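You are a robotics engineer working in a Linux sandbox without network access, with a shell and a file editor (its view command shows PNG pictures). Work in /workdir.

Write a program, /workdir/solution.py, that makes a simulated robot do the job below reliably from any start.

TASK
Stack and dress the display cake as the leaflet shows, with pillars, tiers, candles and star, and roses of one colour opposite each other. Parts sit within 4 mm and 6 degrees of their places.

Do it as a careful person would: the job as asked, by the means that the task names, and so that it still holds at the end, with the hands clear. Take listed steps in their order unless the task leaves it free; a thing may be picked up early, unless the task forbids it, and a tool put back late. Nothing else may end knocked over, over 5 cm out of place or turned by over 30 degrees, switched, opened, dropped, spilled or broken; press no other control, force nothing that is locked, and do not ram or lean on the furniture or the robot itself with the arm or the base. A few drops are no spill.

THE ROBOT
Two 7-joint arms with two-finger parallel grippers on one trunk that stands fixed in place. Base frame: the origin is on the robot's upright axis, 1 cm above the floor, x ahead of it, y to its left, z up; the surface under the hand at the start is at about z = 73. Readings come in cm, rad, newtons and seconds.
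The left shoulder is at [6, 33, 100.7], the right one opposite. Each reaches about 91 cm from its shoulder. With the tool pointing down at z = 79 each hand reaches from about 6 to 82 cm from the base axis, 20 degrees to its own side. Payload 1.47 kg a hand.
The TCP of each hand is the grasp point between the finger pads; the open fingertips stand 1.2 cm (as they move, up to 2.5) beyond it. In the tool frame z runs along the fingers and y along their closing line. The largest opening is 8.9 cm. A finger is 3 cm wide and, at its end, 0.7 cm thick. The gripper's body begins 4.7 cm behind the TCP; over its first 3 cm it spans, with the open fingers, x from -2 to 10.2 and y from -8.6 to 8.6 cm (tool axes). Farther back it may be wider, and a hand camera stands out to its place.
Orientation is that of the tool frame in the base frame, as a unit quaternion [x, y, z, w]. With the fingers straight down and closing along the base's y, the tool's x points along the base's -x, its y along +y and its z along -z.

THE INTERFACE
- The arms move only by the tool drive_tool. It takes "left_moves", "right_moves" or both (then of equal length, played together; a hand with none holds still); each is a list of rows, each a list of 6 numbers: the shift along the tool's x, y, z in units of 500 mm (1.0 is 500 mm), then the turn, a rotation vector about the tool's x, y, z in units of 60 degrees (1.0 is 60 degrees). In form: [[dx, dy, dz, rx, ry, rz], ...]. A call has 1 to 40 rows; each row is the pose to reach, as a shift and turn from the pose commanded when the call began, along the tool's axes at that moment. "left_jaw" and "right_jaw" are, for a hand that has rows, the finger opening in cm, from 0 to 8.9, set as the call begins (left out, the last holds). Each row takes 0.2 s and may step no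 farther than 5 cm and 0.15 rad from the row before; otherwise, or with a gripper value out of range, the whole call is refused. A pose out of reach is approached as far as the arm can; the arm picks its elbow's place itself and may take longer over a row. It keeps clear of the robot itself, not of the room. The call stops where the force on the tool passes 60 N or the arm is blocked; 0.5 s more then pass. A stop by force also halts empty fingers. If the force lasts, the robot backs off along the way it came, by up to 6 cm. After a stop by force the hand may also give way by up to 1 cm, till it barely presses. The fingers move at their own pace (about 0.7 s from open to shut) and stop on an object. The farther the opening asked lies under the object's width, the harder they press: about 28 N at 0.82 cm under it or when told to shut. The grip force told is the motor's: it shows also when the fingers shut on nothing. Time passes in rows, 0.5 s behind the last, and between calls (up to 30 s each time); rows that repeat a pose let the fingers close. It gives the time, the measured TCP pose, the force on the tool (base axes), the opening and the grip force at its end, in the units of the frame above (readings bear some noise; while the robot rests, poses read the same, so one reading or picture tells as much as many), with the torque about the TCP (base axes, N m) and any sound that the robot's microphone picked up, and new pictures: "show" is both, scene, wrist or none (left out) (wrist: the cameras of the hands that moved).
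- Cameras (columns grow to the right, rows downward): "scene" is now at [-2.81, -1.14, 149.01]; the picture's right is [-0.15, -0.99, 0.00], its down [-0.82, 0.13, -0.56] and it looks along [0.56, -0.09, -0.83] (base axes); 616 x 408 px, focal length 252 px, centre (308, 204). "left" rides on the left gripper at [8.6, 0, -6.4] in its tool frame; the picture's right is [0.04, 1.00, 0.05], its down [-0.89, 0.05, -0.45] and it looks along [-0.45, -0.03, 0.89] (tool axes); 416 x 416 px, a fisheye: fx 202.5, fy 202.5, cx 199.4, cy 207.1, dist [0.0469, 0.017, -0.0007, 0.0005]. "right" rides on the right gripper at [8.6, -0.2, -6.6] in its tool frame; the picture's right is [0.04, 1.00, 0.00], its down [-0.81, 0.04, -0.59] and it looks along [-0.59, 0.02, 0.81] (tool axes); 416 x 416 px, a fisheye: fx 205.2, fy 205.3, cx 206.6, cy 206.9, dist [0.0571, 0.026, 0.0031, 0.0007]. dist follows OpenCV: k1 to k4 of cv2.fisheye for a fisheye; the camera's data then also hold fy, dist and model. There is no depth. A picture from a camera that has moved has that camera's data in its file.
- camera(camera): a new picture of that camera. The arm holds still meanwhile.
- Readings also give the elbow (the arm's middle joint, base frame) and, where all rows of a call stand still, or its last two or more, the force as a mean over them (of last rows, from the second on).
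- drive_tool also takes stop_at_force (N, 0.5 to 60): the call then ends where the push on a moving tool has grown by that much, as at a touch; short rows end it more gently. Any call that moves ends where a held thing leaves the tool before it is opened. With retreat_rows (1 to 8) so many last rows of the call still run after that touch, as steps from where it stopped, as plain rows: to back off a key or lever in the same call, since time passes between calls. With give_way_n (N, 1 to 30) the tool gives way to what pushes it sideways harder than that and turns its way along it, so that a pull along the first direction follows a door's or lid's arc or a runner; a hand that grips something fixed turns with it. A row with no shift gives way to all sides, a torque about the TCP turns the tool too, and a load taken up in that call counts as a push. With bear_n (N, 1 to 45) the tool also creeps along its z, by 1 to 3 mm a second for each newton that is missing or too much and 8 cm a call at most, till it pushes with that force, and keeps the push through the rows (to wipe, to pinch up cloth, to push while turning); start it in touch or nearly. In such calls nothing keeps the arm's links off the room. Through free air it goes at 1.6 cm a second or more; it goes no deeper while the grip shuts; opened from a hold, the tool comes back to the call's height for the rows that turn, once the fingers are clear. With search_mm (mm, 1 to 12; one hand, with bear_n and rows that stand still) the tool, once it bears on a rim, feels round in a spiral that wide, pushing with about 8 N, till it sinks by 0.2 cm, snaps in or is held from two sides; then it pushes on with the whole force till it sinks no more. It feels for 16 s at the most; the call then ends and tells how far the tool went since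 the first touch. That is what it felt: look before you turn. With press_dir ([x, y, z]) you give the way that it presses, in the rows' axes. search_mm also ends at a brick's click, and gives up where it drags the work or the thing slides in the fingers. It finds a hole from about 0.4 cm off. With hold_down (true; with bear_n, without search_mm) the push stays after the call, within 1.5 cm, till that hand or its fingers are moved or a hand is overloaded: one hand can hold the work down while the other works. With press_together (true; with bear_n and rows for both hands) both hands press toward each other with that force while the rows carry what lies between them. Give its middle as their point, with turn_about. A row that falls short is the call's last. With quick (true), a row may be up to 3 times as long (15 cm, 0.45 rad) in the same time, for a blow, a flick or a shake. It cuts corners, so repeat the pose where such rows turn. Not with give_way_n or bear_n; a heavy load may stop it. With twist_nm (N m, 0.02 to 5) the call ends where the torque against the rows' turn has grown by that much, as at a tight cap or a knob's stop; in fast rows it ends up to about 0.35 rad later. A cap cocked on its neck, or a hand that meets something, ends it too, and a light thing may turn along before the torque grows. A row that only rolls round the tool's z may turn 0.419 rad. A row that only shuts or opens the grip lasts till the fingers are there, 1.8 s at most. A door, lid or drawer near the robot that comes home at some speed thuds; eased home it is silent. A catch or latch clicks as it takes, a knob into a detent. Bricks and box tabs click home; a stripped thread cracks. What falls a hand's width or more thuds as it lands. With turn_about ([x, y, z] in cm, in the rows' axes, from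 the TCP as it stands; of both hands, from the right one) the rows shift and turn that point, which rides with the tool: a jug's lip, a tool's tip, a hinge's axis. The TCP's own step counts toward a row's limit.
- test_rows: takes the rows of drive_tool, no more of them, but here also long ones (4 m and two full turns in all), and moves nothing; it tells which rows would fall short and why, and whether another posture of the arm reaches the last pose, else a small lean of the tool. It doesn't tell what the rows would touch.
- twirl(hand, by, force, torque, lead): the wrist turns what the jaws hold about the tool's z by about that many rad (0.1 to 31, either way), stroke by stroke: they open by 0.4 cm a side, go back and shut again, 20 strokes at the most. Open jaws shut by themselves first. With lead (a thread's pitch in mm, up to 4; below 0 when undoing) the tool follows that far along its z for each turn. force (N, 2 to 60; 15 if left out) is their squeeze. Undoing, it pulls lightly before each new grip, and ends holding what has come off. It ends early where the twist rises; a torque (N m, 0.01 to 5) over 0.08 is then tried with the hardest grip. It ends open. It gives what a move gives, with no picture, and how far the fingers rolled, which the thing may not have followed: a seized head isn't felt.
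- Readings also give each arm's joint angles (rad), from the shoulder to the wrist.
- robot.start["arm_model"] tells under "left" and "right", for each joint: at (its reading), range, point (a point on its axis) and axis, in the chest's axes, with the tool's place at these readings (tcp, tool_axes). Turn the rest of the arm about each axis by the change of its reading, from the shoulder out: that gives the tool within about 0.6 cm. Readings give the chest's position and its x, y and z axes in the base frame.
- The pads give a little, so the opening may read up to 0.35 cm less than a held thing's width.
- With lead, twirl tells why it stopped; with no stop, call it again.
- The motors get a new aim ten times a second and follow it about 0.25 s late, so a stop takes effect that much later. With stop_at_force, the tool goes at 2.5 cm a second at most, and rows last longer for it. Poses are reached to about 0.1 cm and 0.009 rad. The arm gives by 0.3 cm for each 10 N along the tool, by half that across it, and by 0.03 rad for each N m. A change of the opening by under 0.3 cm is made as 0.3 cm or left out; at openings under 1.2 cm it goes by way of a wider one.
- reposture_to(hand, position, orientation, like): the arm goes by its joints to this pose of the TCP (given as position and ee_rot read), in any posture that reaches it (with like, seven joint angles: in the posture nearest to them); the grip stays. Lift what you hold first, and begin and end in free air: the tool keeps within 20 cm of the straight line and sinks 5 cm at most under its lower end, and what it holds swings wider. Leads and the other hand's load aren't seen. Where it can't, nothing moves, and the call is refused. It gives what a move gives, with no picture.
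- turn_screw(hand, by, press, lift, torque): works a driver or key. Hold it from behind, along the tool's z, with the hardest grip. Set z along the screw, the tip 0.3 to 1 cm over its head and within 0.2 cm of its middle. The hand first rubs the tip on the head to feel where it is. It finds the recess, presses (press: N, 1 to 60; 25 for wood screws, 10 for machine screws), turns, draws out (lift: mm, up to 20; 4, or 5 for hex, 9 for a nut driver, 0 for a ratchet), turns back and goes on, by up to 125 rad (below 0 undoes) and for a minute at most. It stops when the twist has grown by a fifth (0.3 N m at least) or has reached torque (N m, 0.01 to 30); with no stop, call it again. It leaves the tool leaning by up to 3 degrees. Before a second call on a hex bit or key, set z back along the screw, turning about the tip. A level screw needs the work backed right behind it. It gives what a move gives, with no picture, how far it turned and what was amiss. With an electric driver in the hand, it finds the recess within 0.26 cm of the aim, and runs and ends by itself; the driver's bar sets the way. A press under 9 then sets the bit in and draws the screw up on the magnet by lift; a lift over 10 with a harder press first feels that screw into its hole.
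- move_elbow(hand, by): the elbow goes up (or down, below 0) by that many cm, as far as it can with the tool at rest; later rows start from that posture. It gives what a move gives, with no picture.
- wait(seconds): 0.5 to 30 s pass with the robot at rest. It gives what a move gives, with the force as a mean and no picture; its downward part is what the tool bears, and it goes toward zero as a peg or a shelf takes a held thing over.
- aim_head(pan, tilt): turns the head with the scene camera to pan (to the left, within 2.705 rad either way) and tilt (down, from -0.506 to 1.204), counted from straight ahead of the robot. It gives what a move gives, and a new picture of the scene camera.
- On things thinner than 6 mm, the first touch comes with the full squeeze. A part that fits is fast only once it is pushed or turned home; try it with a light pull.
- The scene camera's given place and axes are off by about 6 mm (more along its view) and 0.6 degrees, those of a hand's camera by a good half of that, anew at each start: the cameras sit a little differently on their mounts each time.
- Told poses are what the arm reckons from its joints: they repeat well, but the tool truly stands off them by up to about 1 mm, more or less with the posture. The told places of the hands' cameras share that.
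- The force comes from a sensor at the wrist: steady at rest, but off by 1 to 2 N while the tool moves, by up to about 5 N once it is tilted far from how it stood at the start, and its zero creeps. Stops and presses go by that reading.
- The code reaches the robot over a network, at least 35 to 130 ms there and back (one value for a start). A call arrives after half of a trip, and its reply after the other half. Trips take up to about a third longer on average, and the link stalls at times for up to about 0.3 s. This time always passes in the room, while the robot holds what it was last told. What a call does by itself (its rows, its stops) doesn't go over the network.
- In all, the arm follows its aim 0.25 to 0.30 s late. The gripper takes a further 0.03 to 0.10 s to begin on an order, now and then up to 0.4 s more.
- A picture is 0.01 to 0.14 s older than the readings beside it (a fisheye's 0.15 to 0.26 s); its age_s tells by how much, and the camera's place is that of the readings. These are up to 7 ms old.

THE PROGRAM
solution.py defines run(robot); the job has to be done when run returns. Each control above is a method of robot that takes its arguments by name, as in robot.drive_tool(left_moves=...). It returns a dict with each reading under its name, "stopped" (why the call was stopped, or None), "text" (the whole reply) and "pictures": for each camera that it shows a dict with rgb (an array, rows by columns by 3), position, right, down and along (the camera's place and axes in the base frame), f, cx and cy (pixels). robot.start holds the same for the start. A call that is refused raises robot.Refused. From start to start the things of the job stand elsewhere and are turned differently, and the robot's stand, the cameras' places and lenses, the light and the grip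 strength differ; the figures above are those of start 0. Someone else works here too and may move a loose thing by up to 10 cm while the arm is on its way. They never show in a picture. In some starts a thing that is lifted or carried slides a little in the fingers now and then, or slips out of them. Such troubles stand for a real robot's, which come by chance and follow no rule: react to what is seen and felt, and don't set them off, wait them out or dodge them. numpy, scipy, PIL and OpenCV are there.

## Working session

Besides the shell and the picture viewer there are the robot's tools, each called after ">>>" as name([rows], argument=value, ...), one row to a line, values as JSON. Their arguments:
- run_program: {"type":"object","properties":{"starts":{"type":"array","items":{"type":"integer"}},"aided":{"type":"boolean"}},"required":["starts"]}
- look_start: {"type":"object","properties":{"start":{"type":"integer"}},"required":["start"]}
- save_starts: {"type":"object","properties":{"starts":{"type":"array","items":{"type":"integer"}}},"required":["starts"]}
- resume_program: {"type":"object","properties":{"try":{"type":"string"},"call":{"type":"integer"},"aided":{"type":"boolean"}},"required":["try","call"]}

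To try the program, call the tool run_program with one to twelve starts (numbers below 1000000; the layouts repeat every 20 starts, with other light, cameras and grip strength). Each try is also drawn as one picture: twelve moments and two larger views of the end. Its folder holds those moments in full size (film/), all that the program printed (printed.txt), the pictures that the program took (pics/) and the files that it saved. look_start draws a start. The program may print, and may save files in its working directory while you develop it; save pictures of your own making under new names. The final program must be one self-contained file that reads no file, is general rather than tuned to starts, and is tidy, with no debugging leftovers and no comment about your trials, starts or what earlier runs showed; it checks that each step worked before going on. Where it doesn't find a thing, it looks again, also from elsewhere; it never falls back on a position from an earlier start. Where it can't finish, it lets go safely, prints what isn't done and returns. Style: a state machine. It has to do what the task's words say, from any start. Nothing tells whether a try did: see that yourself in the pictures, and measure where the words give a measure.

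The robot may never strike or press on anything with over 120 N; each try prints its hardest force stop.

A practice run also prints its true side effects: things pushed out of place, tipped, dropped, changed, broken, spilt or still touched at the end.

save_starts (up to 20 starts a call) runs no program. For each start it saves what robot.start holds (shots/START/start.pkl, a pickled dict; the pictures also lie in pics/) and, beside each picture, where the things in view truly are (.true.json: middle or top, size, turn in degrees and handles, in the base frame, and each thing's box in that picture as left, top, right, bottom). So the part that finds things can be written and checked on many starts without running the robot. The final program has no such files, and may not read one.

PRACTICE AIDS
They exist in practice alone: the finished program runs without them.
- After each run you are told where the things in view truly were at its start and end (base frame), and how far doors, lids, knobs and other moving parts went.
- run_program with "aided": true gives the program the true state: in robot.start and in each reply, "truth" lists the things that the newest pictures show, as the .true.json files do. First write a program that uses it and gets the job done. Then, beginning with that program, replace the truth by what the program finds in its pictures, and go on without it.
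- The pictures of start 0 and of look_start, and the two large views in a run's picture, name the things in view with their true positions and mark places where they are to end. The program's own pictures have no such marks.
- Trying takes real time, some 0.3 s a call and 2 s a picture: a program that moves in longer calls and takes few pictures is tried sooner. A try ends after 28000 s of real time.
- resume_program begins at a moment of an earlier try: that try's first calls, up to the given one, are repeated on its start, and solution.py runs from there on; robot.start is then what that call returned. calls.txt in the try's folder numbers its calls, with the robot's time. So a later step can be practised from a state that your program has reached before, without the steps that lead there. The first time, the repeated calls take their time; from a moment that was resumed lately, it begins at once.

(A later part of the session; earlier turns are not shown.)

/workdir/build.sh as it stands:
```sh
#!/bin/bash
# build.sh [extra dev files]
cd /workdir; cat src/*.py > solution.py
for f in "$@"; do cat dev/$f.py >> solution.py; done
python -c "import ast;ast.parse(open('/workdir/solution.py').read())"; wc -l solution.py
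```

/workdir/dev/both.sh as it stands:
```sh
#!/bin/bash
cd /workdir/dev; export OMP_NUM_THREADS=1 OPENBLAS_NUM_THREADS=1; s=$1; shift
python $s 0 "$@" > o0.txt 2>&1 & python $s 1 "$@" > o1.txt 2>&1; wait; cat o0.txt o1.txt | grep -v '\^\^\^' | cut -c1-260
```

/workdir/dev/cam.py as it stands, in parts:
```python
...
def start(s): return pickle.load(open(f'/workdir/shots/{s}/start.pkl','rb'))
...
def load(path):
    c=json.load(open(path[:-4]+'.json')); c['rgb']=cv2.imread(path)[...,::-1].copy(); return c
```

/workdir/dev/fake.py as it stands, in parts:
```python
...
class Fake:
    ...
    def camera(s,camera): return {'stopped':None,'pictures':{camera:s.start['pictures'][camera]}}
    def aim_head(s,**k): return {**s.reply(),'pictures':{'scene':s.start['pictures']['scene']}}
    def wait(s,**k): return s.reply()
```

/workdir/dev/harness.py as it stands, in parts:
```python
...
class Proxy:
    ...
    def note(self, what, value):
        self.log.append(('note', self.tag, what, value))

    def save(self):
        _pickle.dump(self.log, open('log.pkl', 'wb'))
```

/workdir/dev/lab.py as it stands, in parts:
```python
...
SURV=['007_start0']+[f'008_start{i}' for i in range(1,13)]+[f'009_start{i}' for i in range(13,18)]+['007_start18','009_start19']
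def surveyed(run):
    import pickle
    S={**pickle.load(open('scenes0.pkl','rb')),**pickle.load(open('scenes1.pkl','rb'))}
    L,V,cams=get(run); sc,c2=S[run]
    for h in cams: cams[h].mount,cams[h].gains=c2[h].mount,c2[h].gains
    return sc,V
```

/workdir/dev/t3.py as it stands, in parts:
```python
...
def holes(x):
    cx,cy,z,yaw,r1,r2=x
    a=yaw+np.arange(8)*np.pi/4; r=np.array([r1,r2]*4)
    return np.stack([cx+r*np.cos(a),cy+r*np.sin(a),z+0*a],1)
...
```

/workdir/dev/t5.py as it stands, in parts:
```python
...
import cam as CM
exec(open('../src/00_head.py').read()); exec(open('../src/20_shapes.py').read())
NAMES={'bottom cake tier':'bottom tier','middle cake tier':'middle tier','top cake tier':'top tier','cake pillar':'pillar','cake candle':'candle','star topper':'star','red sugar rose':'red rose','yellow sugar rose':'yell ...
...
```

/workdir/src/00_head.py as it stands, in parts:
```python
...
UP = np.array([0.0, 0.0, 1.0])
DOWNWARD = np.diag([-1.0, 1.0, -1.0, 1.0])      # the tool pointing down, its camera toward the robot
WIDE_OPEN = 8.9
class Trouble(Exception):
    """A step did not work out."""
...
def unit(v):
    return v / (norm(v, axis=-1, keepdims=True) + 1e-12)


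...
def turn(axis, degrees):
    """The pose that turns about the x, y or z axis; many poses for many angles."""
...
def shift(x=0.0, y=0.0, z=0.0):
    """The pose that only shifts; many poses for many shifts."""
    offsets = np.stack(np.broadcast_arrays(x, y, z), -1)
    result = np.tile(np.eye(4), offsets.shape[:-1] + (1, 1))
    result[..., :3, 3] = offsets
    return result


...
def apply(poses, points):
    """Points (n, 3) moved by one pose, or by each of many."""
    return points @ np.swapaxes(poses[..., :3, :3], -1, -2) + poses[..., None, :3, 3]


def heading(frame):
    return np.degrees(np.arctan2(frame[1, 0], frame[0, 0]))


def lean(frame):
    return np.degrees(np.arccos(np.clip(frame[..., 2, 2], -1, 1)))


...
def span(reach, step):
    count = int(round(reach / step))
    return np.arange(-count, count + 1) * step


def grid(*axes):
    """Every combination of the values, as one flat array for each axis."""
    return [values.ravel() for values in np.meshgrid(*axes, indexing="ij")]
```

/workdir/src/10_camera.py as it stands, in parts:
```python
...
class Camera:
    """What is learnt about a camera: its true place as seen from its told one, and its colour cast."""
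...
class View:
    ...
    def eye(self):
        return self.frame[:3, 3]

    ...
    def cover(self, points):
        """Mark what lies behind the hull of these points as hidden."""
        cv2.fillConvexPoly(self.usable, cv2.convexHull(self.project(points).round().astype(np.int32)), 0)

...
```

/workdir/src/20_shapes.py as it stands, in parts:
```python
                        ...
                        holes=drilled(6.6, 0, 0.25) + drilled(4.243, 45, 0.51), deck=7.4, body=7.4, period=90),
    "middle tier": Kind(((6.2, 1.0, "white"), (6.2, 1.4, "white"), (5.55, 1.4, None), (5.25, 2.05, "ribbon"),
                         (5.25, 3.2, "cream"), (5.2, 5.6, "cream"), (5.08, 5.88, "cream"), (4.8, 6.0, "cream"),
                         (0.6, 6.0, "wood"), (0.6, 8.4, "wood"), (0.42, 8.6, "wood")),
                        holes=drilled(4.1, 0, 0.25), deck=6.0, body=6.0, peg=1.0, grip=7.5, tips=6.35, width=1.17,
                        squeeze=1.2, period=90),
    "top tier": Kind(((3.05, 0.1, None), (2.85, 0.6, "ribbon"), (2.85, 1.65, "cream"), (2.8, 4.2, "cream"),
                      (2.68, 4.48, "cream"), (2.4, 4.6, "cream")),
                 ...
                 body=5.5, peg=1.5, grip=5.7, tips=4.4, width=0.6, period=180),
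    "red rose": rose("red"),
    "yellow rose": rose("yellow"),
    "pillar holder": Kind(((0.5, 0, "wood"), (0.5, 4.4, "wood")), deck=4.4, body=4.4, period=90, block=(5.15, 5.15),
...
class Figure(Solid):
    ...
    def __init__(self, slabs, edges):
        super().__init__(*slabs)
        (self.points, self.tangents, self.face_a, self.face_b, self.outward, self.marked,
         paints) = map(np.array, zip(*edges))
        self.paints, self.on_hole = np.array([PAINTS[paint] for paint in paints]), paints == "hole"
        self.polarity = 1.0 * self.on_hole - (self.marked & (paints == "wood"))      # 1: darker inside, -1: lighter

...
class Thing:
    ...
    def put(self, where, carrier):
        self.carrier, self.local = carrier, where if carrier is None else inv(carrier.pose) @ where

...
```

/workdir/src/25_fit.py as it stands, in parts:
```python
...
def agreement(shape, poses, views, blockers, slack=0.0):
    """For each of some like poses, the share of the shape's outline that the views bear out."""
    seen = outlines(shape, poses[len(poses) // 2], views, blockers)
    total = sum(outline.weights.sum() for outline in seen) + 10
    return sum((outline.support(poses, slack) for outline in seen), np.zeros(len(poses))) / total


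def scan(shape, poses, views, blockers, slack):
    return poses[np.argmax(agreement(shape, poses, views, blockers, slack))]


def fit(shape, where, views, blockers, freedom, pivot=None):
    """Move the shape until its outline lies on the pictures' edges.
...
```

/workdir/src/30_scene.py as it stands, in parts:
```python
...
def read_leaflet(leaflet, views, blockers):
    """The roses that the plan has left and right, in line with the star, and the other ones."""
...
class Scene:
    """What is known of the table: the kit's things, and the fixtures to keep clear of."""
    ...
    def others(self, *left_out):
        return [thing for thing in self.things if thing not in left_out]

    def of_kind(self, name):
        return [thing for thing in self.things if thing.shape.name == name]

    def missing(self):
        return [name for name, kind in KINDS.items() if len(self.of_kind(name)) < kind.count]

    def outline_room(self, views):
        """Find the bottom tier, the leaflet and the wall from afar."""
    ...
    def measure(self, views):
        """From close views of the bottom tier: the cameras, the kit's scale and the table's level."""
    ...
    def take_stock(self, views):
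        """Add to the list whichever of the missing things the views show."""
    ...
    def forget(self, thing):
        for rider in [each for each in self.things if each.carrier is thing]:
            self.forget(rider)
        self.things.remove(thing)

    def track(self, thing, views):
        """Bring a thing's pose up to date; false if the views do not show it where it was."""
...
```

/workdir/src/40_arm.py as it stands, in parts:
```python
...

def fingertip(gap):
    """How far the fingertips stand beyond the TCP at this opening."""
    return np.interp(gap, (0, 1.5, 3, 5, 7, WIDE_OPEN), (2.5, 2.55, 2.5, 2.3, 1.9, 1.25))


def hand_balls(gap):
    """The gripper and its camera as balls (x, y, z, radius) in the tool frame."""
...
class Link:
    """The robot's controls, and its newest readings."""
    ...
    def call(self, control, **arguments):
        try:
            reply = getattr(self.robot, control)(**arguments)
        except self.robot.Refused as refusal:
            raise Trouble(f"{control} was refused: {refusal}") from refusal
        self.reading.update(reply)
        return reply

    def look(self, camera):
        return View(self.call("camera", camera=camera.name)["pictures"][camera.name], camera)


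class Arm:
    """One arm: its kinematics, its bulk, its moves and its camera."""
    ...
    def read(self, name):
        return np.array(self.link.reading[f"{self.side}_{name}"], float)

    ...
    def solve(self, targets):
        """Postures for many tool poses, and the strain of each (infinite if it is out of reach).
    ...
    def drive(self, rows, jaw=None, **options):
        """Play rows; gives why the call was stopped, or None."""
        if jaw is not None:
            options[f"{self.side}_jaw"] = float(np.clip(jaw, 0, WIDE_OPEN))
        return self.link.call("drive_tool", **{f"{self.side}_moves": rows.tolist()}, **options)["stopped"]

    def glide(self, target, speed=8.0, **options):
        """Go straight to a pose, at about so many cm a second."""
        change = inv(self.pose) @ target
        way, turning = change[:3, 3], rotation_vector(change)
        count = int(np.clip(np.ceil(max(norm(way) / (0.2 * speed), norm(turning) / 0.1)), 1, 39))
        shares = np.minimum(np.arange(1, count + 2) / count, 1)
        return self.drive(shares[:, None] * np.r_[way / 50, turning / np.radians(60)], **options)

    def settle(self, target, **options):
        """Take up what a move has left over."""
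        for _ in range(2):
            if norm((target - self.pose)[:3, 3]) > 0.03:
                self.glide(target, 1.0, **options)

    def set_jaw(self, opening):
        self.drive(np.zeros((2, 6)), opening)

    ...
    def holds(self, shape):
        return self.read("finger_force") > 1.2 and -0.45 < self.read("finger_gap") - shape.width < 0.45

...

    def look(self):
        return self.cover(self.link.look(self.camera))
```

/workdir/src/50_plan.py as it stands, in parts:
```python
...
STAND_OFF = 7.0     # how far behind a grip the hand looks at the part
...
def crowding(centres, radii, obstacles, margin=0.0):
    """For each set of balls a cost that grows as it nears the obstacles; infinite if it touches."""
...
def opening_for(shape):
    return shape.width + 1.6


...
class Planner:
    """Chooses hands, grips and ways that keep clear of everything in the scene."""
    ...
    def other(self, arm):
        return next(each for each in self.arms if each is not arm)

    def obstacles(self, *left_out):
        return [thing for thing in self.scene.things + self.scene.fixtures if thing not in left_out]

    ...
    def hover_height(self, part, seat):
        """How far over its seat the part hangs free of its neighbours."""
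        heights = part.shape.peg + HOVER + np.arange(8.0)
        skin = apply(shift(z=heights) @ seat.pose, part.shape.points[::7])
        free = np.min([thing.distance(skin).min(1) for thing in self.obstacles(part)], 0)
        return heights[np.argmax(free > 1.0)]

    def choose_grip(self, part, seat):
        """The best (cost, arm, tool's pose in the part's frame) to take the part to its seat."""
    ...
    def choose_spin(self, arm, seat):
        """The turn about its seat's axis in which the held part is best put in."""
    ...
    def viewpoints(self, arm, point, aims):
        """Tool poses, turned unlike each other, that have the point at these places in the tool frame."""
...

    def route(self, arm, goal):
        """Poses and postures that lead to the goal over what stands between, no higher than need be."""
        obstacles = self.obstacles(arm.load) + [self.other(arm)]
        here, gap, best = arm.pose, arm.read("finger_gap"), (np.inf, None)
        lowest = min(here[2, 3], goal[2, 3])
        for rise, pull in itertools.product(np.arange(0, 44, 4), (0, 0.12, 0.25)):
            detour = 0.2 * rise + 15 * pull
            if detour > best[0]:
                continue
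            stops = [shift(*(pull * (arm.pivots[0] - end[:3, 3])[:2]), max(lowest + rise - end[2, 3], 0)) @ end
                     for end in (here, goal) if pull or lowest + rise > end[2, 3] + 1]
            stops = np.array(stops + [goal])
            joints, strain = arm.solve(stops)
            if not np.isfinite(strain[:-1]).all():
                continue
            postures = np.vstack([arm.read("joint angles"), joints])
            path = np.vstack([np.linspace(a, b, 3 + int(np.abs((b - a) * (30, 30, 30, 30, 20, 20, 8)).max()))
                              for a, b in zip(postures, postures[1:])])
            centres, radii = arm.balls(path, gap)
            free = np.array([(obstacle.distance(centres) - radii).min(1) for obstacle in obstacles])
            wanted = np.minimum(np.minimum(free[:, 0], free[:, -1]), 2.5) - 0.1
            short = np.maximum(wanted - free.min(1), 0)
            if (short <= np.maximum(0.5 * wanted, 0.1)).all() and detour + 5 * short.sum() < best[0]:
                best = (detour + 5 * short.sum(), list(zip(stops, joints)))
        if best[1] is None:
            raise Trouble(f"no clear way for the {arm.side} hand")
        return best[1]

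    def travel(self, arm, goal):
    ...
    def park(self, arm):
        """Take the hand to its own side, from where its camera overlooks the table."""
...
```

```bash
cd /workdir && python - <<'E'
p='src/20_shapes.py'; s=open(p).read()
s=s.replace('(0.6, 6.0, "wood"), (0.6, 8.4, "wood"), (0.42, 8.6, "wood")','(0.6, 6.0, "dowel"), (0.6, 8.4, "dowel"), (0.42, 8.6, "dowel")').replace('(self.marked & (paints == "wood"))','(paints == "wood")')
open(p,'w').write(s)
p='src/10_camera.py'; s=open(p).read()
s=s.replace('    "gold":','    "dowel": (55, 30, 0.1, 0.3, 0.8, 1.1),\n    "gold":')
open(p,'w').write(s)
p='src/50_plan.py'; s=open(p).read()
s=s.replace('''    def route(self, arm, goal):''','''    def side_view(self, holder):
        """A pose from which the other hand sees the held part from a side that its own camera does not."""
        arm, part = self.other(holder), holder.load
        foot = part.pose[:3, 3]
        ahead, aside, spin, away = grid(np.arange(-15, 61, 15), span(60, 20), np.arange(0, 360, 30), (14, 20, 27))
        tools = shift(*foot) @ turn("x", aside) @ turn("y", -ahead) @ turn("z", spin) @ DOWNWARD @ shift(0.2 * away, 0, -away)
        rays, own_ray = (apply(frames, EYE)[..., 0, :] - foot for frames in (tools, holder.pose))
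        balls = hand_balls(holder.read("finger_gap"))
        centres = apply(holder.pose, balls[:, :3]) - foot
        passing = norm(centres - (unit(rays) @ centres.T).clip(0)[..., None] * unit(rays)[:, None], axis=2) - balls[:, 3]
        cost = 0.3 * norm(rays, axis=1) + 12 * (unit(rays) @ unit(own_ray)) ** 2 + 8 * unit(rays)[:, 2] ** 2
        cost += 10 * (passing.min(1) < 0.1)
        tools, cost = tools[np.argsort(cost)[:700]], np.sort(cost)[:700]
        joints, strain = arm.solve(tools)
        cost += strain + crowding(*arm.balls(joints, WIDE_OPEN), self.obstacles(part) + [holder], 1.5)
        if not np.isfinite(cost.min()):
            raise Trouble(f"the {arm.side} hand cannot get a view of the {part.shape.name}")
        return tools[cost.argmin()]

    def route(self, arm, goal):''')
open(p,'w').write(s)
p='src/40_arm.py'; s=open(p).read()
s=s.replace('''def fingertip(gap):''','''EYE = np.array([[8.6, 0, -6.5]])    # about where a hand's camera sits in the tool frame


def fingertip(gap):''')
s=s.replace('''    def look(self):
        return self.cover(self.link.look(self.camera))
''','''    def look(self):
        """A picture from the hand's camera, once the arm has come to rest."""
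        self.drive(np.zeros((2, 6)))
        return self.cover(self.link.look(self.camera))
''')
open(p,'w').write(s)
E
cat > src/60_job.py <<'E'
# --------------------------------------------------------------------------------------- job

CALIBRATION_AIMS = ((3, 0, 7), (7, 6, 10), (3, 0, 8.5), (7, -6, 10), (-1, 0, 16), (12, 0, 14), (2, 0, 7.5))
TOUCH = 3.5         # N at which a move toward the cake or a part is stopped
IN_PLACE = 0.3      # how far from its seat a part may be seen and count as home


@dataclass(eq=False)
class Seat:
    """The place of one part on the cake, and the part once it is there."""
    step: int
    shape: Shape
    under: "Seat"
    local: np.ndarray
    part: Thing = None
    failures: int = 0

    @property
    def pose(self):
        return (self.under.part or self.under).pose @ self.local


def lay_out(cake, shapes, roses, angle):
    """The seats in the leaflet's order. The star and the first roses line up at the angle on the cake."""
    def in_hole(step, name, under, index):
        centre, _ = under.shape.holes[index]
        return Seat(step, shapes[name], under, shift(*(centre - shapes[name].peg * UP)) @ turn("z", angle))

    bottom = Seat(1, cake.shape, None, None, cake)
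    seats = [in_hole(2, roses[(index + angle // 90) % 2], bottom, index) for index in range(4)]
    seats += [in_hole(3, "pillar", bottom, index) for index in range(4, 8)]
    rise = seats[-1].local[2, 3] + shapes["pillar"].deck - shapes["middle tier"].peg
    middle = Seat(4, shapes["middle tier"], bottom, shift(z=rise))
    top = Seat(5, shapes["top tier"], middle, shift(z=middle.shape.deck))
    return seats + [middle, top, *(in_hole(6, "candle", middle, index) for index in range(4)), in_hole(7, "star", top, 0)]


class State(Enum):
    OVERVIEW = auto()
    SURVEY = auto()
    CHOOSE = auto()
    SEARCH = auto()
    LOCATE = auto()
    GRASP = auto()
    CARRY = auto()
    AIM = auto()
    CROSS_CHECK = auto()
    INSERT = auto()
    RELEASE = auto()
    VERIFY = auto()
    INSPECT = auto()
    RECOVER = auto()
    GIVE_UP = auto()
    DONE = auto()


class Job:
    """The state machine. Each state is a method that does one step and gives the next state."""

    def __init__(self, robot):
        self.link = Link(robot)
        self.arms = [Arm(self.link, side) for side in ("left", "right")]
        self.head = Camera("scene", np.eye(4), np.ones(3))
        self.scene = Scene([arm.pivots[1] for arm in self.arms])
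        self.planner = Planner(self.arms, self.scene)
        self.seats, self.troubles = [], 0
        self.seat = self.part = self.arm = self.grip = self.spin = self.own_view = None

    def run(self):
        state = State.OVERVIEW
        while state is not State.DONE:
            state = self.step(state)

    def step(self, state):
        try:
            return getattr(self, state.name.lower())()
        except Trouble as trouble:
            print(f"{state.name.lower()}: {trouble}")
            self.troubles += 1
            return State.RECOVER if self.troubles < 6 else State.GIVE_UP

    def views_of(self, arm, point, aims):
        """Pictures of a point from those viewpoints that the hand can get to."""
        views = []
        for tool in self.planner.viewpoints(arm, point, aims):
            self.planner.travel(arm, tool)
            views.append(arm.look())
        return views

    def take_turn(self, arm):
        """Give this hand the room over the table."""
        self.planner.park(self.planner.other(arm))

    def table_views(self, arm):
        """Pictures of this hand's side of the table."""
        x, y, _ = self.scene.cake.middle
        side = np.sign(arm.pivots[0, 1])
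        spots = [(x + ahead, y - 4 + side * aside, self.scene.level) for ahead, aside in ((12, 26), (-3, 30), (-16, 20))]
        return [view for spot in spots for view in self.views_of(arm, spot, [(1, 0, 20)])]

    def overview(self):
        for arm in self.arms:
            self.planner.park(arm)
        self.link.call("aim_head", pan=-0.15, tilt=0.92)
        self.scene.outline_room([arm.look() for arm in self.arms] + [self.link.look(self.head)])
        return State.SURVEY

    def survey(self):
        scene, views = self.scene, []
        for arm in self.arms:
            self.take_turn(arm)
            views += self.views_of(arm, scene.cake.middle, CALIBRATION_AIMS) + self.table_views(arm)
        scene.measure(views)
        scene.take_stock(views)
        roses = read_leaflet(scene.leaflet, views, scene.things)
        across = 90 * round((90 - heading(scene.cake.pose)) / 90)
        self.seats = lay_out(scene.cake, scene.shapes, roses, across)
        return State.CHOOSE

    def choose(self):
        if self.scene.missing():
            return State.SEARCH
        vacant = [seat for seat in self.seats if seat.part is None]
        if not vacant:
            return State.INSPECT
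        seated = [seat.part for seat in self.seats]
        for seat in sorted((seat for seat in vacant if seat.step == vacant[0].step), key=lambda seat: -seat.pose[0, 3]):
            options = [(*self.planner.choose_grip(part, seat), part)
                       for part in self.scene.of_kind(seat.shape.name) if part not in seated]
            cost, self.arm, self.grip, self.part = min(options, key=lambda option: option[0])
            if np.isfinite(cost):
                self.seat = seat
                return State.LOCATE
        raise Trouble(f"no hand can bring the {vacant[0].shape.name} to its seat")

    def search(self):
        views = []
        for arm in self.arms:
            self.take_turn(arm)
            arm.set_jaw(WIDE_OPEN)
            views += self.views_of(arm, self.scene.cake.middle, [(2, 0, 18)] * 3) + self.table_views(arm)
        self.scene.take_stock(views)
        if self.scene.missing():
            self.troubles += 10
            raise Trouble(f"not found: {', '.join(self.scene.missing())}")
        return State.CHOOSE

    def locate(self):
        arm, part = self.arm, self.part
        self.take_turn(arm)
        arm.set_jaw(opening_for(part.shape))
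        self.planner.travel(arm, part.pose @ self.grip @ shift(z=-STAND_OFF))
        self.own_view = arm.look()
        self.confirm(part, [self.own_view])
        return State.GRASP

    def confirm(self, part, views):
        if not self.scene.track(part, views):
            self.scene.forget(part.carrier or part)
            raise Trouble(f"the {part.shape.name} is no longer where it was")

    def grasp(self):
        arm, part, shape = self.arm, self.part, self.part.shape
        arm.glide(part.pose @ self.grip @ shift(z=-STAND_OFF))
        if arm.glide(part.pose @ self.grip, 2.5, stop_at_force=2 * TOUCH):
            raise Trouble(f"the hand met something on its way to the {shape.name}")
        self.confirm(part, [arm.look()])
        arm.settle(part.pose @ self.grip)
        arm.set_jaw(shape.width - shape.squeeze)
        if not arm.holds(shape):
            raise Trouble(f"the fingers missed the {shape.name}")
        arm.load = part
        part.put(part.pose, arm)
        self.own_view = arm.look()
        if arm.glide(shift(z=shape.peg + 1.5) @ arm.pose, 2.5, stop_at_force=15):
            raise Trouble(f"the {shape.name} did not come up")
        return State.CARRY

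    def tool_over_seat(self, height):
        return self.seat.pose @ shift(z=height) @ self.spin @ inv(self.part.local)

    def hover(self):
        return self.tool_over_seat(self.planner.hover_height(self.part, self.seat))

    def carry(self):
        self.spin = self.planner.choose_spin(self.arm, self.seat)
        self.planner.travel(self.arm, self.hover())
        return State.AIM

    def aim(self):
        arm, part, base = self.arm, self.part, self.seat.under.part
        self.own_view = arm.look()
        if not arm.holds(part.shape):
            raise Trouble(f"the {part.shape.name} has left the fingers")
        if not self.scene.track(base, [self.own_view]):
            raise Trouble(f"the {base.shape.name} is no longer where it was")
        seen = held_pose(part, [self.own_view], self.scene.others(part))
        return State.CROSS_CHECK if drift(part, seen, self.own_view) > 0.12 else State.INSERT

    def cross_check(self):
        arm, part, base = self.arm, self.part, self.seat.under.part
        helper = self.planner.other(arm)
        helper.set_jaw(WIDE_OPEN)
        self.planner.travel(helper, self.planner.side_view(arm))
        views = [arm.cover(helper.look()), arm.look()]
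        self.scene.align(views[0], base)
        part.put(held_pose(part, views, self.scene.others(part)), arm)
        self.planner.park(helper)
        return State.INSERT

    def insert(self):
        arm, shape = self.arm, self.part.shape
        arm.glide(self.hover(), 3.0)
        stopped = arm.glide(self.tool_over_seat(shape.peg + 0.3), 2.0, stop_at_force=TOUCH)
        arm.settle(self.tool_over_seat(shape.peg + 0.3))
        for height, speed in ((shape.peg - 0.55, 0.3), (shape.drop + 0.25, 1.0), (shape.drop, 0.3)):
            stopped = stopped or arm.glide(self.tool_over_seat(height), speed, stop_at_force=TOUCH)
        if (inv(self.seat.pose) @ self.part.pose)[2, 3] > shape.peg - 0.6:
            arm.glide(self.hover(), 3.0)
            self.seat.failures += 1
            if self.seat.failures > 2:
                self.troubles += 10
                raise Trouble(f"the {shape.name} does not go in")
            return State.CROSS_CHECK
        return State.RELEASE

    def release(self):
        arm, part, seat = self.arm, self.part, self.seat
        arm.set_jaw(part.shape.width + 1)
        arm.load, seat.part = None, part
        part.put(seat.pose, seat.under.part)
        arm.glide(arm.pose @ shift(z=-STAND_OFF), 4.0)
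        return State.VERIFY

    def verify(self):
        part = self.part
        view = self.arm.look()
        where, score = seated_pose(part, [view], self.scene.others(part))
        self.checked = (where, score)
        return State.CHOOSE

    def inspect(self):
        for arm in self.arms:
            self.planner.park(arm)
        return State.DONE

    def recover(self):
        arm = self.arm
        if not self.seats:
            return State.OVERVIEW
        if arm and arm.load and arm.holds(arm.load.shape):
            return State.CARRY
        if arm and arm.load:
            self.scene.forget(arm.load)
            arm.load = None
        if arm:
            arm.set_jaw(opening_for(self.part.shape))
            arm.glide(arm.pose @ shift(z=-STAND_OFF), 4.0)
        return State.CHOOSE

    def give_up(self):
        print("Not done:", ", ".join(seat.shape.name for seat in self.seats if seat.part is None))
        return State.DONE


def run(robot):
    Job(robot).run()
E
cat >> src/27_find.py <<'E'
def held_pose(part, views, blockers):
    """Where the views show a held part. It can only have slid and tipped between the pads."""
    shape = part.shape
    pivot = pose((part.pose @ shift(z=shape.grip))[:3, 3], part.carrier.pose[:3, :3])
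    freedom, options = np.array([0.2, 0.03, 0.2, 0.005, 0.08, 0.05 * bool(shape.period)]), []
    x, z = grid(span(1.2, 0.15), span(1.5, 0.15))
    for tilt in span(36, 3):
        poses = pivot @ shift(x, 0, z) @ turn("y", tilt) @ inv(pivot) @ part.pose
        scores = agreement(shape, poses, views, blockers, 0.12) - 0.05 * np.hypot(x, z) - 0.002 * abs(tilt)
        options.append((scores.max(), poses[scores.argmax()]))
    guess = max(options, key=lambda option: option[0])[1]
    stayed, slid = (fit(shape, where, views, blockers, freedom, pivot) for where in (part.pose, guess))
    gain = agreement(shape, slid[None], views, blockers) - agreement(shape, stayed[None], views, blockers)
    return slid if gain[0] > 0.03 else stayed


def drift(part, where, view):
    """How far a pose puts the part's foot or top from where they are thought to be, across the view."""
    ends = np.array([0, part.shape.height])[:, None] * UP
    thought, seen = apply(part.pose, ends), apply(where, ends)
    return norm(np.cross(seen - thought, unit(thought - view.eye)), axis=1).max()


def seated_pose(part, views, blockers):
    """Where the views show a part that was put in its seat, and how well they bear it out."""
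    shape = part.shape
    where = scan(shape, part.pose @ shift(z=span(shape.peg, 0.1).clip(0)), views, blockers, 0.1)
    where = fit(shape, where, views, blockers, np.array([0.02, 0.02, 0.3, 0.005, 0.005, 0.05 * bool(shape.period)]))
    return where, agreement(shape, where[None], views, blockers)[0]


E
cat >> src/30_scene.py <<'E'
E
python - <<'E'
p='/workdir/src/30_scene.py'; s=open(p).read()
s=s.rstrip()+'''

    def align(self, view, thing):
        """Shift a view's eye so that it shows a thing where it is known to be."""
        where = fit(thing.shape, thing.pose, [view], self.others(thing), np.array([0.1, 0.1, 0.01, 0, 0, 0]), view.frame)
        view.told = thing.pose @ inv(where) @ view.told


'''
open(p,'w').write(s)
E
cat > dev/job_run.py <<'E'


import copy as _copy


class DevJob(Job):
    def snapshot(self):
        sc = self.scene
        return dict(things=[(t.shape.name, t.pose.copy(), getattr(t.carrier, 'side', None)) for t in sc.things],
                    part=sc.things.index(self.part) if self.part in sc.things else None, arm=self.arm and self.arm.side,
                    seat=self.seat and self.seat.pose, scale=sc.cake and sc.cake.shape.scale, level=sc.level, grip=self.grip,
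                    checked=getattr(self, 'checked', None), time=_time.time())

    def step(self, state):
        px = self.link.robot
        px.tag = state.name.lower() + ' ' + (self.part.shape.name if self.part else '')
        nxt = super().step(state)
        px.note('state', dict(self.snapshot(), state=state.name, next=nxt.name))
        if state is State.SURVEY:
            px.note('cams', {'v': {a.side: (a.camera.mount, a.camera.gains) for a in self.arms}})
        if ALWAYS_CROSS and state is State.AIM and nxt is State.INSERT:
            keep = self.part.local.copy()
            self.step(State.CROSS_CHECK)
            self.part.local = keep
        return nxt


ALWAYS_CROSS = False


def run(robot):
    px = Proxy(robot)
    try:
        DevJob(px).run()
    except Exception:
        print(_tb.format_exc()[-700:])
    px.save()
E
cd dev && cat > t18.py <<'E'
from lab import *
import cam
from fake import Fake
for k in range(int(sys.argv[1]),20,2):
    sc,V=surveyed(SURV[k]); job=Job(Fake(cam.start(k),None)); sc.trunk=job.scene.trunk; job.scene=job.planner.scene=sc; pl=job.planner
    for a in job.arms: pl.park(a)
    job.seats=lay_out(sc.cake,sc.shapes,('red rose','yellow rose'),90*round((90-heading(sc.cake.pose))/90)); out=f'{k}: '; t0=time.time()
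    while any(s.part is None for s in job.seats):
        try:
            job.choose(); a,p=job.arm,job.part; c=pl.choose_grip(p,job.seat)[0]; job.take_turn(a); a.set_jaw(opening_for(p.shape))
            out+=f'{p.shape.name[0]}{a.side[0].upper()}{180-lean(job.grip):.0f}/{c:.0f} '
            pl.travel(a,p.pose@job.grip@shift(z=-STAND_OFF)); a.glide(p.pose@job.grip); a.set_jaw(p.shape.width); a.load=p; p.put(p.pose,a); a.glide(shift(z=p.shape.peg+1.5)@a.pose)
            job.carry(); a.glide(job.tool_over_seat(p.shape.drop)); job.release()
        except Trouble as e: out+=str(e); break
    print(out,round(time.time()-t0),flush=True)
E
./both.sh t18.py
```

```text
0: yR0/6 rR0/6 rL15/8 no hand can bring the yellow rose to its seat 4
2: yR0/7 rR0/7 rR15/9 yR15/10 pL0/0 pL0/0 pL0/0 pL0/1 mL0/0 tL0/1 cR15/5 cR0/6 cR15/6 cR45/5 sR0/1  18
4: yR0/7 rR0/11 rR30/12 yR0/7 pL0/1 pL0/1 pL0/1 pL0/1 mL0/1 tR0/1 cR15/5 cR0/6 cR15/6 cR0/5 sR0/1  17
6: yR0/7 rR0/7 rR0/11 yR15/8 pR0/0 pR0/0 pR0/0 pR0/0 mR0/2 tR0/0 cL15/6 cR45/7 cL30/8 cL0/7 sL15/4  21
8: yR0/7 rR0/7 rR15/8 yR15/7 pL0/1 pL15/2 pL0/1 pL0/1 mR0/2 tR0/0 cR0/4 cR0/5 cR0/4 cR0/4 sR0/1  15
10: yR15/8 rR15/8 rR15/9 yL45/22 pR15/2 pR15/2 pR15/2 pR15/3 mL15/2 tL15/2 cL30/6 cL30/7 cL45/7 cL30/8 sL30/6  24
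12: yR15/12 rR15/9 rR15/11 yR45/13 pL15/2 pL0/1 pL0/0 pL0/2 mL15/2 tR15/2 cR30/6 cR45/7 cR30/9 cR0/6 sR30/10  24
14: yR0/7 rR0/6 rR15/8 yL0/8 no clear way for the left hand 6
16: yR0/7 rL0/7 rR15/9 yR0/7 pR0/0 pR0/0 pR0/1 pR0/2 mL0/0 tL0/1 cL15/5 cL15/5 cL0/5 cL0/6 sL0/2  17
18: yR15/8 rR0/7 rR15/8 yR15/8 pL30/3 pL15/2 pL15/2 pL15/3 mR15/2 tR15/2 cR30/7 cR45/6 cR30/7 cR0/7 sR30/4  22
1: yR15/7 rR15/7 rL30/11 yR15/11 pL0/1 pR0/2 pL0/1 pL0/1 mL0/1 tR0/1 cR15/5 cR0/5 cR0/6 cR0/5 sR0/2  18
3: yR0/7 rR0/7 rR15/8 yR0/7 pL0/1 pL0/1 pL0/1 pL0/1 mL0/0 tR0/0 cR0/5 cR15/5 cR15/6 cR0/6 sR0/1  18
5: yR0/8 rR0/7 rR0/12 yR30/9 pL15/2 pL0/1 pL0/1 pL0/1 mR0/2 tR0/0 cR15/7 cR0/5 cR15/6 cR0/6 sR0/2  18
7: yL0/7 rR0/6 rR15/8 yR15/10 pL0/0 pL0/0 pL0/0 pL0/1 mL0/1 tR0/2 cR0/4 cR0/5 cR0/5 cR0/5 sR0/1  15
9: yL0/7 rL0/7 rR15/8 yR15/8 pL0/0 pL0/1 pL0/0 pL0/1 mL0/0 tR0/1 cR15/5 cR0/5 cR0/5 cR0/6 sR0/2  19
11: yR0/6 rR0/6 rR0/7 yR0/6 pR0/0 pR0/0 pR0/0 pR0/0 mL0/1 tL0/2 cL0/4 cL0/4 cL0/5 cL0/5 sL0/1  14
13: yR30/10 rR15/8 rR0/9 yL30/11 pL0/0 pL0/1 pL0/0 pL0/1 mL0/0 tR0/1 cR0/5 cR0/5 cR0/5 cR0/5 sR0/1  16
15: yR0/8 rR0/7 rL0/8 yR15/10 pL0/1 pL0/1 pL0/1 pL0/1 mL0/1 tL0/1 cR0/6 cR15/5 cR0/5 cR15/6 sR0/1  18
17: yR30/10 rR15/7 rR0/8 yR0/10 pL30/3 pL30/3 pL15/2 pL30/3 mR0/1 tR0/1 cR15/5 cR15/5 cR0/4 cR0/4 sR15/5  17
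19: yR0/6 rR0/7 rR30/10 yR0/7 pR0/0 pR0/0 pR0/0 pR0/0 mL0/1 tR0/1 cL15/6 cL0/5 cL15/6 cL45/6 sL15/3  18
```

```bash
cd /workdir && sed -i 's/^ALWAYS_CROSS = False/ALWAYS_CROSS = True/' dev/job_run.py && ./build.sh harness job_run
```

```text
1571 solution.py
```

>>> run_program(starts=[3,11,16], aided=true)

```text
start 3: the program ran to its end; ended at 303 s after 174 calls; force stops 0; side effects: cake rose is still touched; picture: runs/010_start3/film.png
truly, at the start (base frame, cm): bottom cake tier middle [52.0, -7.2, 76.6], turned -97.0 degrees; cake pillar middle [60.3, 14.3, 78.1], turned -75.0 degrees; cake pillar middle [66.1, 14.3, 78.1], turned -59.0 degrees; cake pillar middle [60.3, 8.5, 78.1], turned -74.0 degrees; cake pillar middle [66.1, 8.5, 78.1], turned -118.0 degrees; yellow sugar rose middle [65.5, -21.6, 74.9], turned 93.0 degrees; red sugar rose middle [34.9, -31.1, 74.9], turned 33.0 degrees; yellow sugar rose middle [29.6, -6.3, 74.9], turned -26.0 degrees; red sugar rose middle [41.8, -39.0, 74.9], turned 89.0 degrees; middle cake tier middle [45.8, 19.1, 77.2], turned -78.0 degrees; top cake tier middle [35.4, -17.2, 75.3], turned 179.0 degrees; cake candle middle [46.7, -22.7, 77.9], turned -61.0 degrees; cake candle middle [47.4, -27.4, 77.9], turned -19.0 degrees; cake candle middle [52.4, -21.9, 77.9], turned -146.0 degrees; cake candle middle [53.8, -31.4, 77.9], turned 163.0 degrees; star topper middle [53.1, -26.6, 77.9], turned -102.0 degrees
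truly, at the end (base frame, cm): bottom cake tier middle [52.0, -7.2, 76.6], turned -97.0 degrees; cake pillar middle [60.3, 14.3, 78.1], turned -75.0 degrees; cake pillar middle [66.1, 14.3, 78.1], turned -59.0 degrees; cake pillar middle [60.3, 8.5, 78.1], turned -74.0 degrees; cake pillar middle [66.1, 8.5, 78.1], turned -118.0 degrees; yellow sugar rose middle [59.1, -8.3, 81.7], turned 81.0 degrees; red sugar rose middle [52.6, -0.8, 83.7], turned 51.0 degrees; yellow sugar rose middle [29.6, -6.3, 74.9], turned -26.0 degrees; red sugar rose middle [41.8, -39.0, 74.9], turned 89.0 degrees; middle cake tier middle [45.8, 19.1, 77.2], turned -78.0 degrees; top cake tier middle [35.4, -17.2, 75.3], turned 179.0 degrees; cake candle middle [46.7, -22.7, 77.9], turned -61.0 degrees; cake candle middle [47.4, -27.4, 77.9], turned -19.0 degrees; cake candle middle [52.4, -21.9, 77.9], turned -146.0 degrees; cake candle middle [53.8, -31.4, 77.9], turned 163.0 degrees; star topper middle [53.1, -26.6, 77.9], turned -102.0 degrees
insert: the red rose does not go in
Not done: red rose, yellow rose, red rose, pillar, pillar, pillar, pillar, middle tier, top tier, candle, candle, candle, candle, star

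start 11: the program ran to its end; ended at 520 s after 319 calls; force stops 0; side effects: cake pillar is still touched; picture: runs/010_start11/film.png
truly, at the start (base frame, cm): bottom cake tier middle [49.8, -4.0, 77.6], turned -91.0 degrees; cake pillar middle [41.8, -27.4, 79.3], turned -157.0 degrees; cake pillar middle [48.0, -25.6, 79.3], turned 82.0 degrees; cake pillar middle [43.6, -33.6, 79.3], turned 27.0 degrees; cake pillar middle [49.8, -31.8, 79.3], turned 43.0 degrees; red sugar rose middle [62.5, -19.0, 75.6], turned -118.0 degrees; yellow sugar rose middle [27.2, -5.5, 75.6], turned 174.0 degrees; red sugar rose middle [30.5, -14.8, 75.6], turned 80.0 degrees; yellow sugar rose middle [62.3, -25.1, 75.6], turned -137.0 degrees; middle cake tier middle [35.4, 22.3, 78.3], turned -71.0 degrees; top cake tier middle [31.1, -24.4, 76.1], turned 167.0 degrees; cake candle middle [52.7, 23.9, 79.0], turned -22.0 degrees; cake candle middle [53.1, 18.5, 79.0], turned 104.0 degrees; cake candle middle [59.2, 24.3, 79.0], turned 83.0 degrees; cake candle middle [60.0, 13.5, 79.0], turned 119.0 degrees; star topper middle [59.6, 18.9, 79.1], turned 93.0 degrees
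truly, at the end (base frame, cm): bottom cake tier middle [49.8, -4.0, 77.6], turned -91.0 degrees; cake pillar middle [53.0, -7.3, 82.5], turned -154.0 degrees; cake pillar middle [47.0, -0.9, 88.0], turned 85.0 degrees; cake pillar middle [53.1, -0.9, 82.5], turned 29.0 degrees; cake pillar middle [49.8, -31.8, 79.3], turned 43.0 degrees; red sugar rose middle [56.9, -4.1, 81.7], turned -161.0 degrees; yellow sugar rose middle [49.8, -11.1, 81.7], turned 177.0 degrees; red sugar rose middle [42.7, -3.8, 81.7], turned 77.0 degrees; yellow sugar rose middle [50.0, 3.2, 81.7], turned -131.0 degrees; middle cake tier middle [35.4, 22.3, 78.3], turned -71.0 degrees; top cake tier middle [31.1, -24.4, 76.1], turned 167.0 degrees; cake candle middle [52.7, 23.9, 79.0], turned -22.0 degrees; cake candle middle [53.1, 18.5, 79.0], turned 104.0 degrees; cake candle middle [59.2, 24.3, 79.0], turned 83.0 degrees; cake candle middle [60.0, 13.5, 79.0], turned 119.0 degrees; star topper middle [59.6, 18.9, 79.1], turned 93.0 degrees
cross_check: no clear way for the left hand
cross_check: no clear way for the left hand
cross_check: no clear way for the left hand
cross_check: no clear way for the left hand
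cross_check: no clear way for the left hand
cross_check: no clear way for the left hand
Not done: pillar, pillar, middle tier, top tier, candle, candle, candle, candle, star

start 16: the program ran to its end; ended at 638 s after 349 calls; force stops 0; side effects: none; picture: runs/010_start16/film.png
truly, at the start (base frame, cm): bottom cake tier middle [49.3, -3.6, 78.2], turned -106.0 degrees; cake pillar middle [41.5, -24.6, 79.7], turned -71.0 degrees; cake pillar middle [47.0, -22.7, 79.7], turned 120.0 degrees; cake pillar middle [43.4, -30.2, 79.7], turned 92.0 degrees; cake pillar middle [48.9, -28.3, 79.7], turned -54.0 degrees; red sugar rose middle [32.4, 4.0, 76.4], turned -91.0 degrees; yellow sugar rose middle [61.8, -30.6, 76.4], turned 26.0 degrees; red sugar rose middle [29.2, -34.5, 76.4], turned -89.0 degrees; yellow sugar rose middle [33.8, -10.4, 76.4], turned -36.0 degrees; middle cake tier middle [38.7, 25.0, 78.8], turned -49.0 degrees; top cake tier middle [26.2, -16.7, 76.8], turned 142.0 degrees; cake candle middle [62.6, 18.9, 79.4], turned -170.0 degrees; cake candle middle [57.7, 18.3, 79.4], turned -65.0 degrees; cake candle middle [63.3, 13.0, 79.4], turned 131.0 degrees; cake candle middle [53.6, 11.9, 79.4], turned 125.0 degrees; star topper middle [58.4, 12.4, 79.5], turned 48.0 degrees
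truly, at the end (base frame, cm): bottom cake tier middle [49.3, -3.6, 78.2], turned -106.0 degrees; cake pillar middle [41.5, -24.6, 79.7], turned -71.0 degrees; cake pillar middle [47.0, -22.7, 79.7], turned 120.0 degrees; cake pillar middle [43.4, -30.2, 79.7], turned 92.0 degrees; cake pillar middle [48.9, -28.3, 79.7], turned -54.0 degrees; red sugar rose middle [55.5, -5.4, 81.8], turned -91.0 degrees; yellow sugar rose middle [72.4, -29.7, 76.4], turned 157.0 degrees; red sugar rose middle [29.2, -34.5, 76.4], turned -89.0 degrees; yellow sugar rose middle [33.8, -10.4, 76.4], turned -36.0 degrees; middle cake tier middle [38.7, 25.0, 78.8], turned -49.0 degrees; top cake tier middle [26.2, -16.7, 76.8], turned 142.0 degrees; cake candle middle [62.6, 18.9, 79.4], turned -170.0 degrees; cake candle middle [57.7, 18.3, 79.4], turned -65.0 degrees; cake candle middle [63.3, 13.0, 79.4], turned 131.0 degrees; cake candle middle [53.6, 11.9, 79.4], turned 125.0 degrees; star topper middle [58.4, 12.4, 79.5], turned 48.0 degrees
grasp: the yellow rose is no longer where it was
locate: the yellow rose is no longer where it was
locate: the yellow rose is no longer where it was
locate: the yellow rose is no longer where it was
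locate: the yellow rose is no longer where it was
locate: the yellow rose is no longer where it was
Not done: yellow rose, red rose, yellow rose, pillar, pillar, pillar, pillar, middle tier, top tier, candle, candle, candle, candle, star
```

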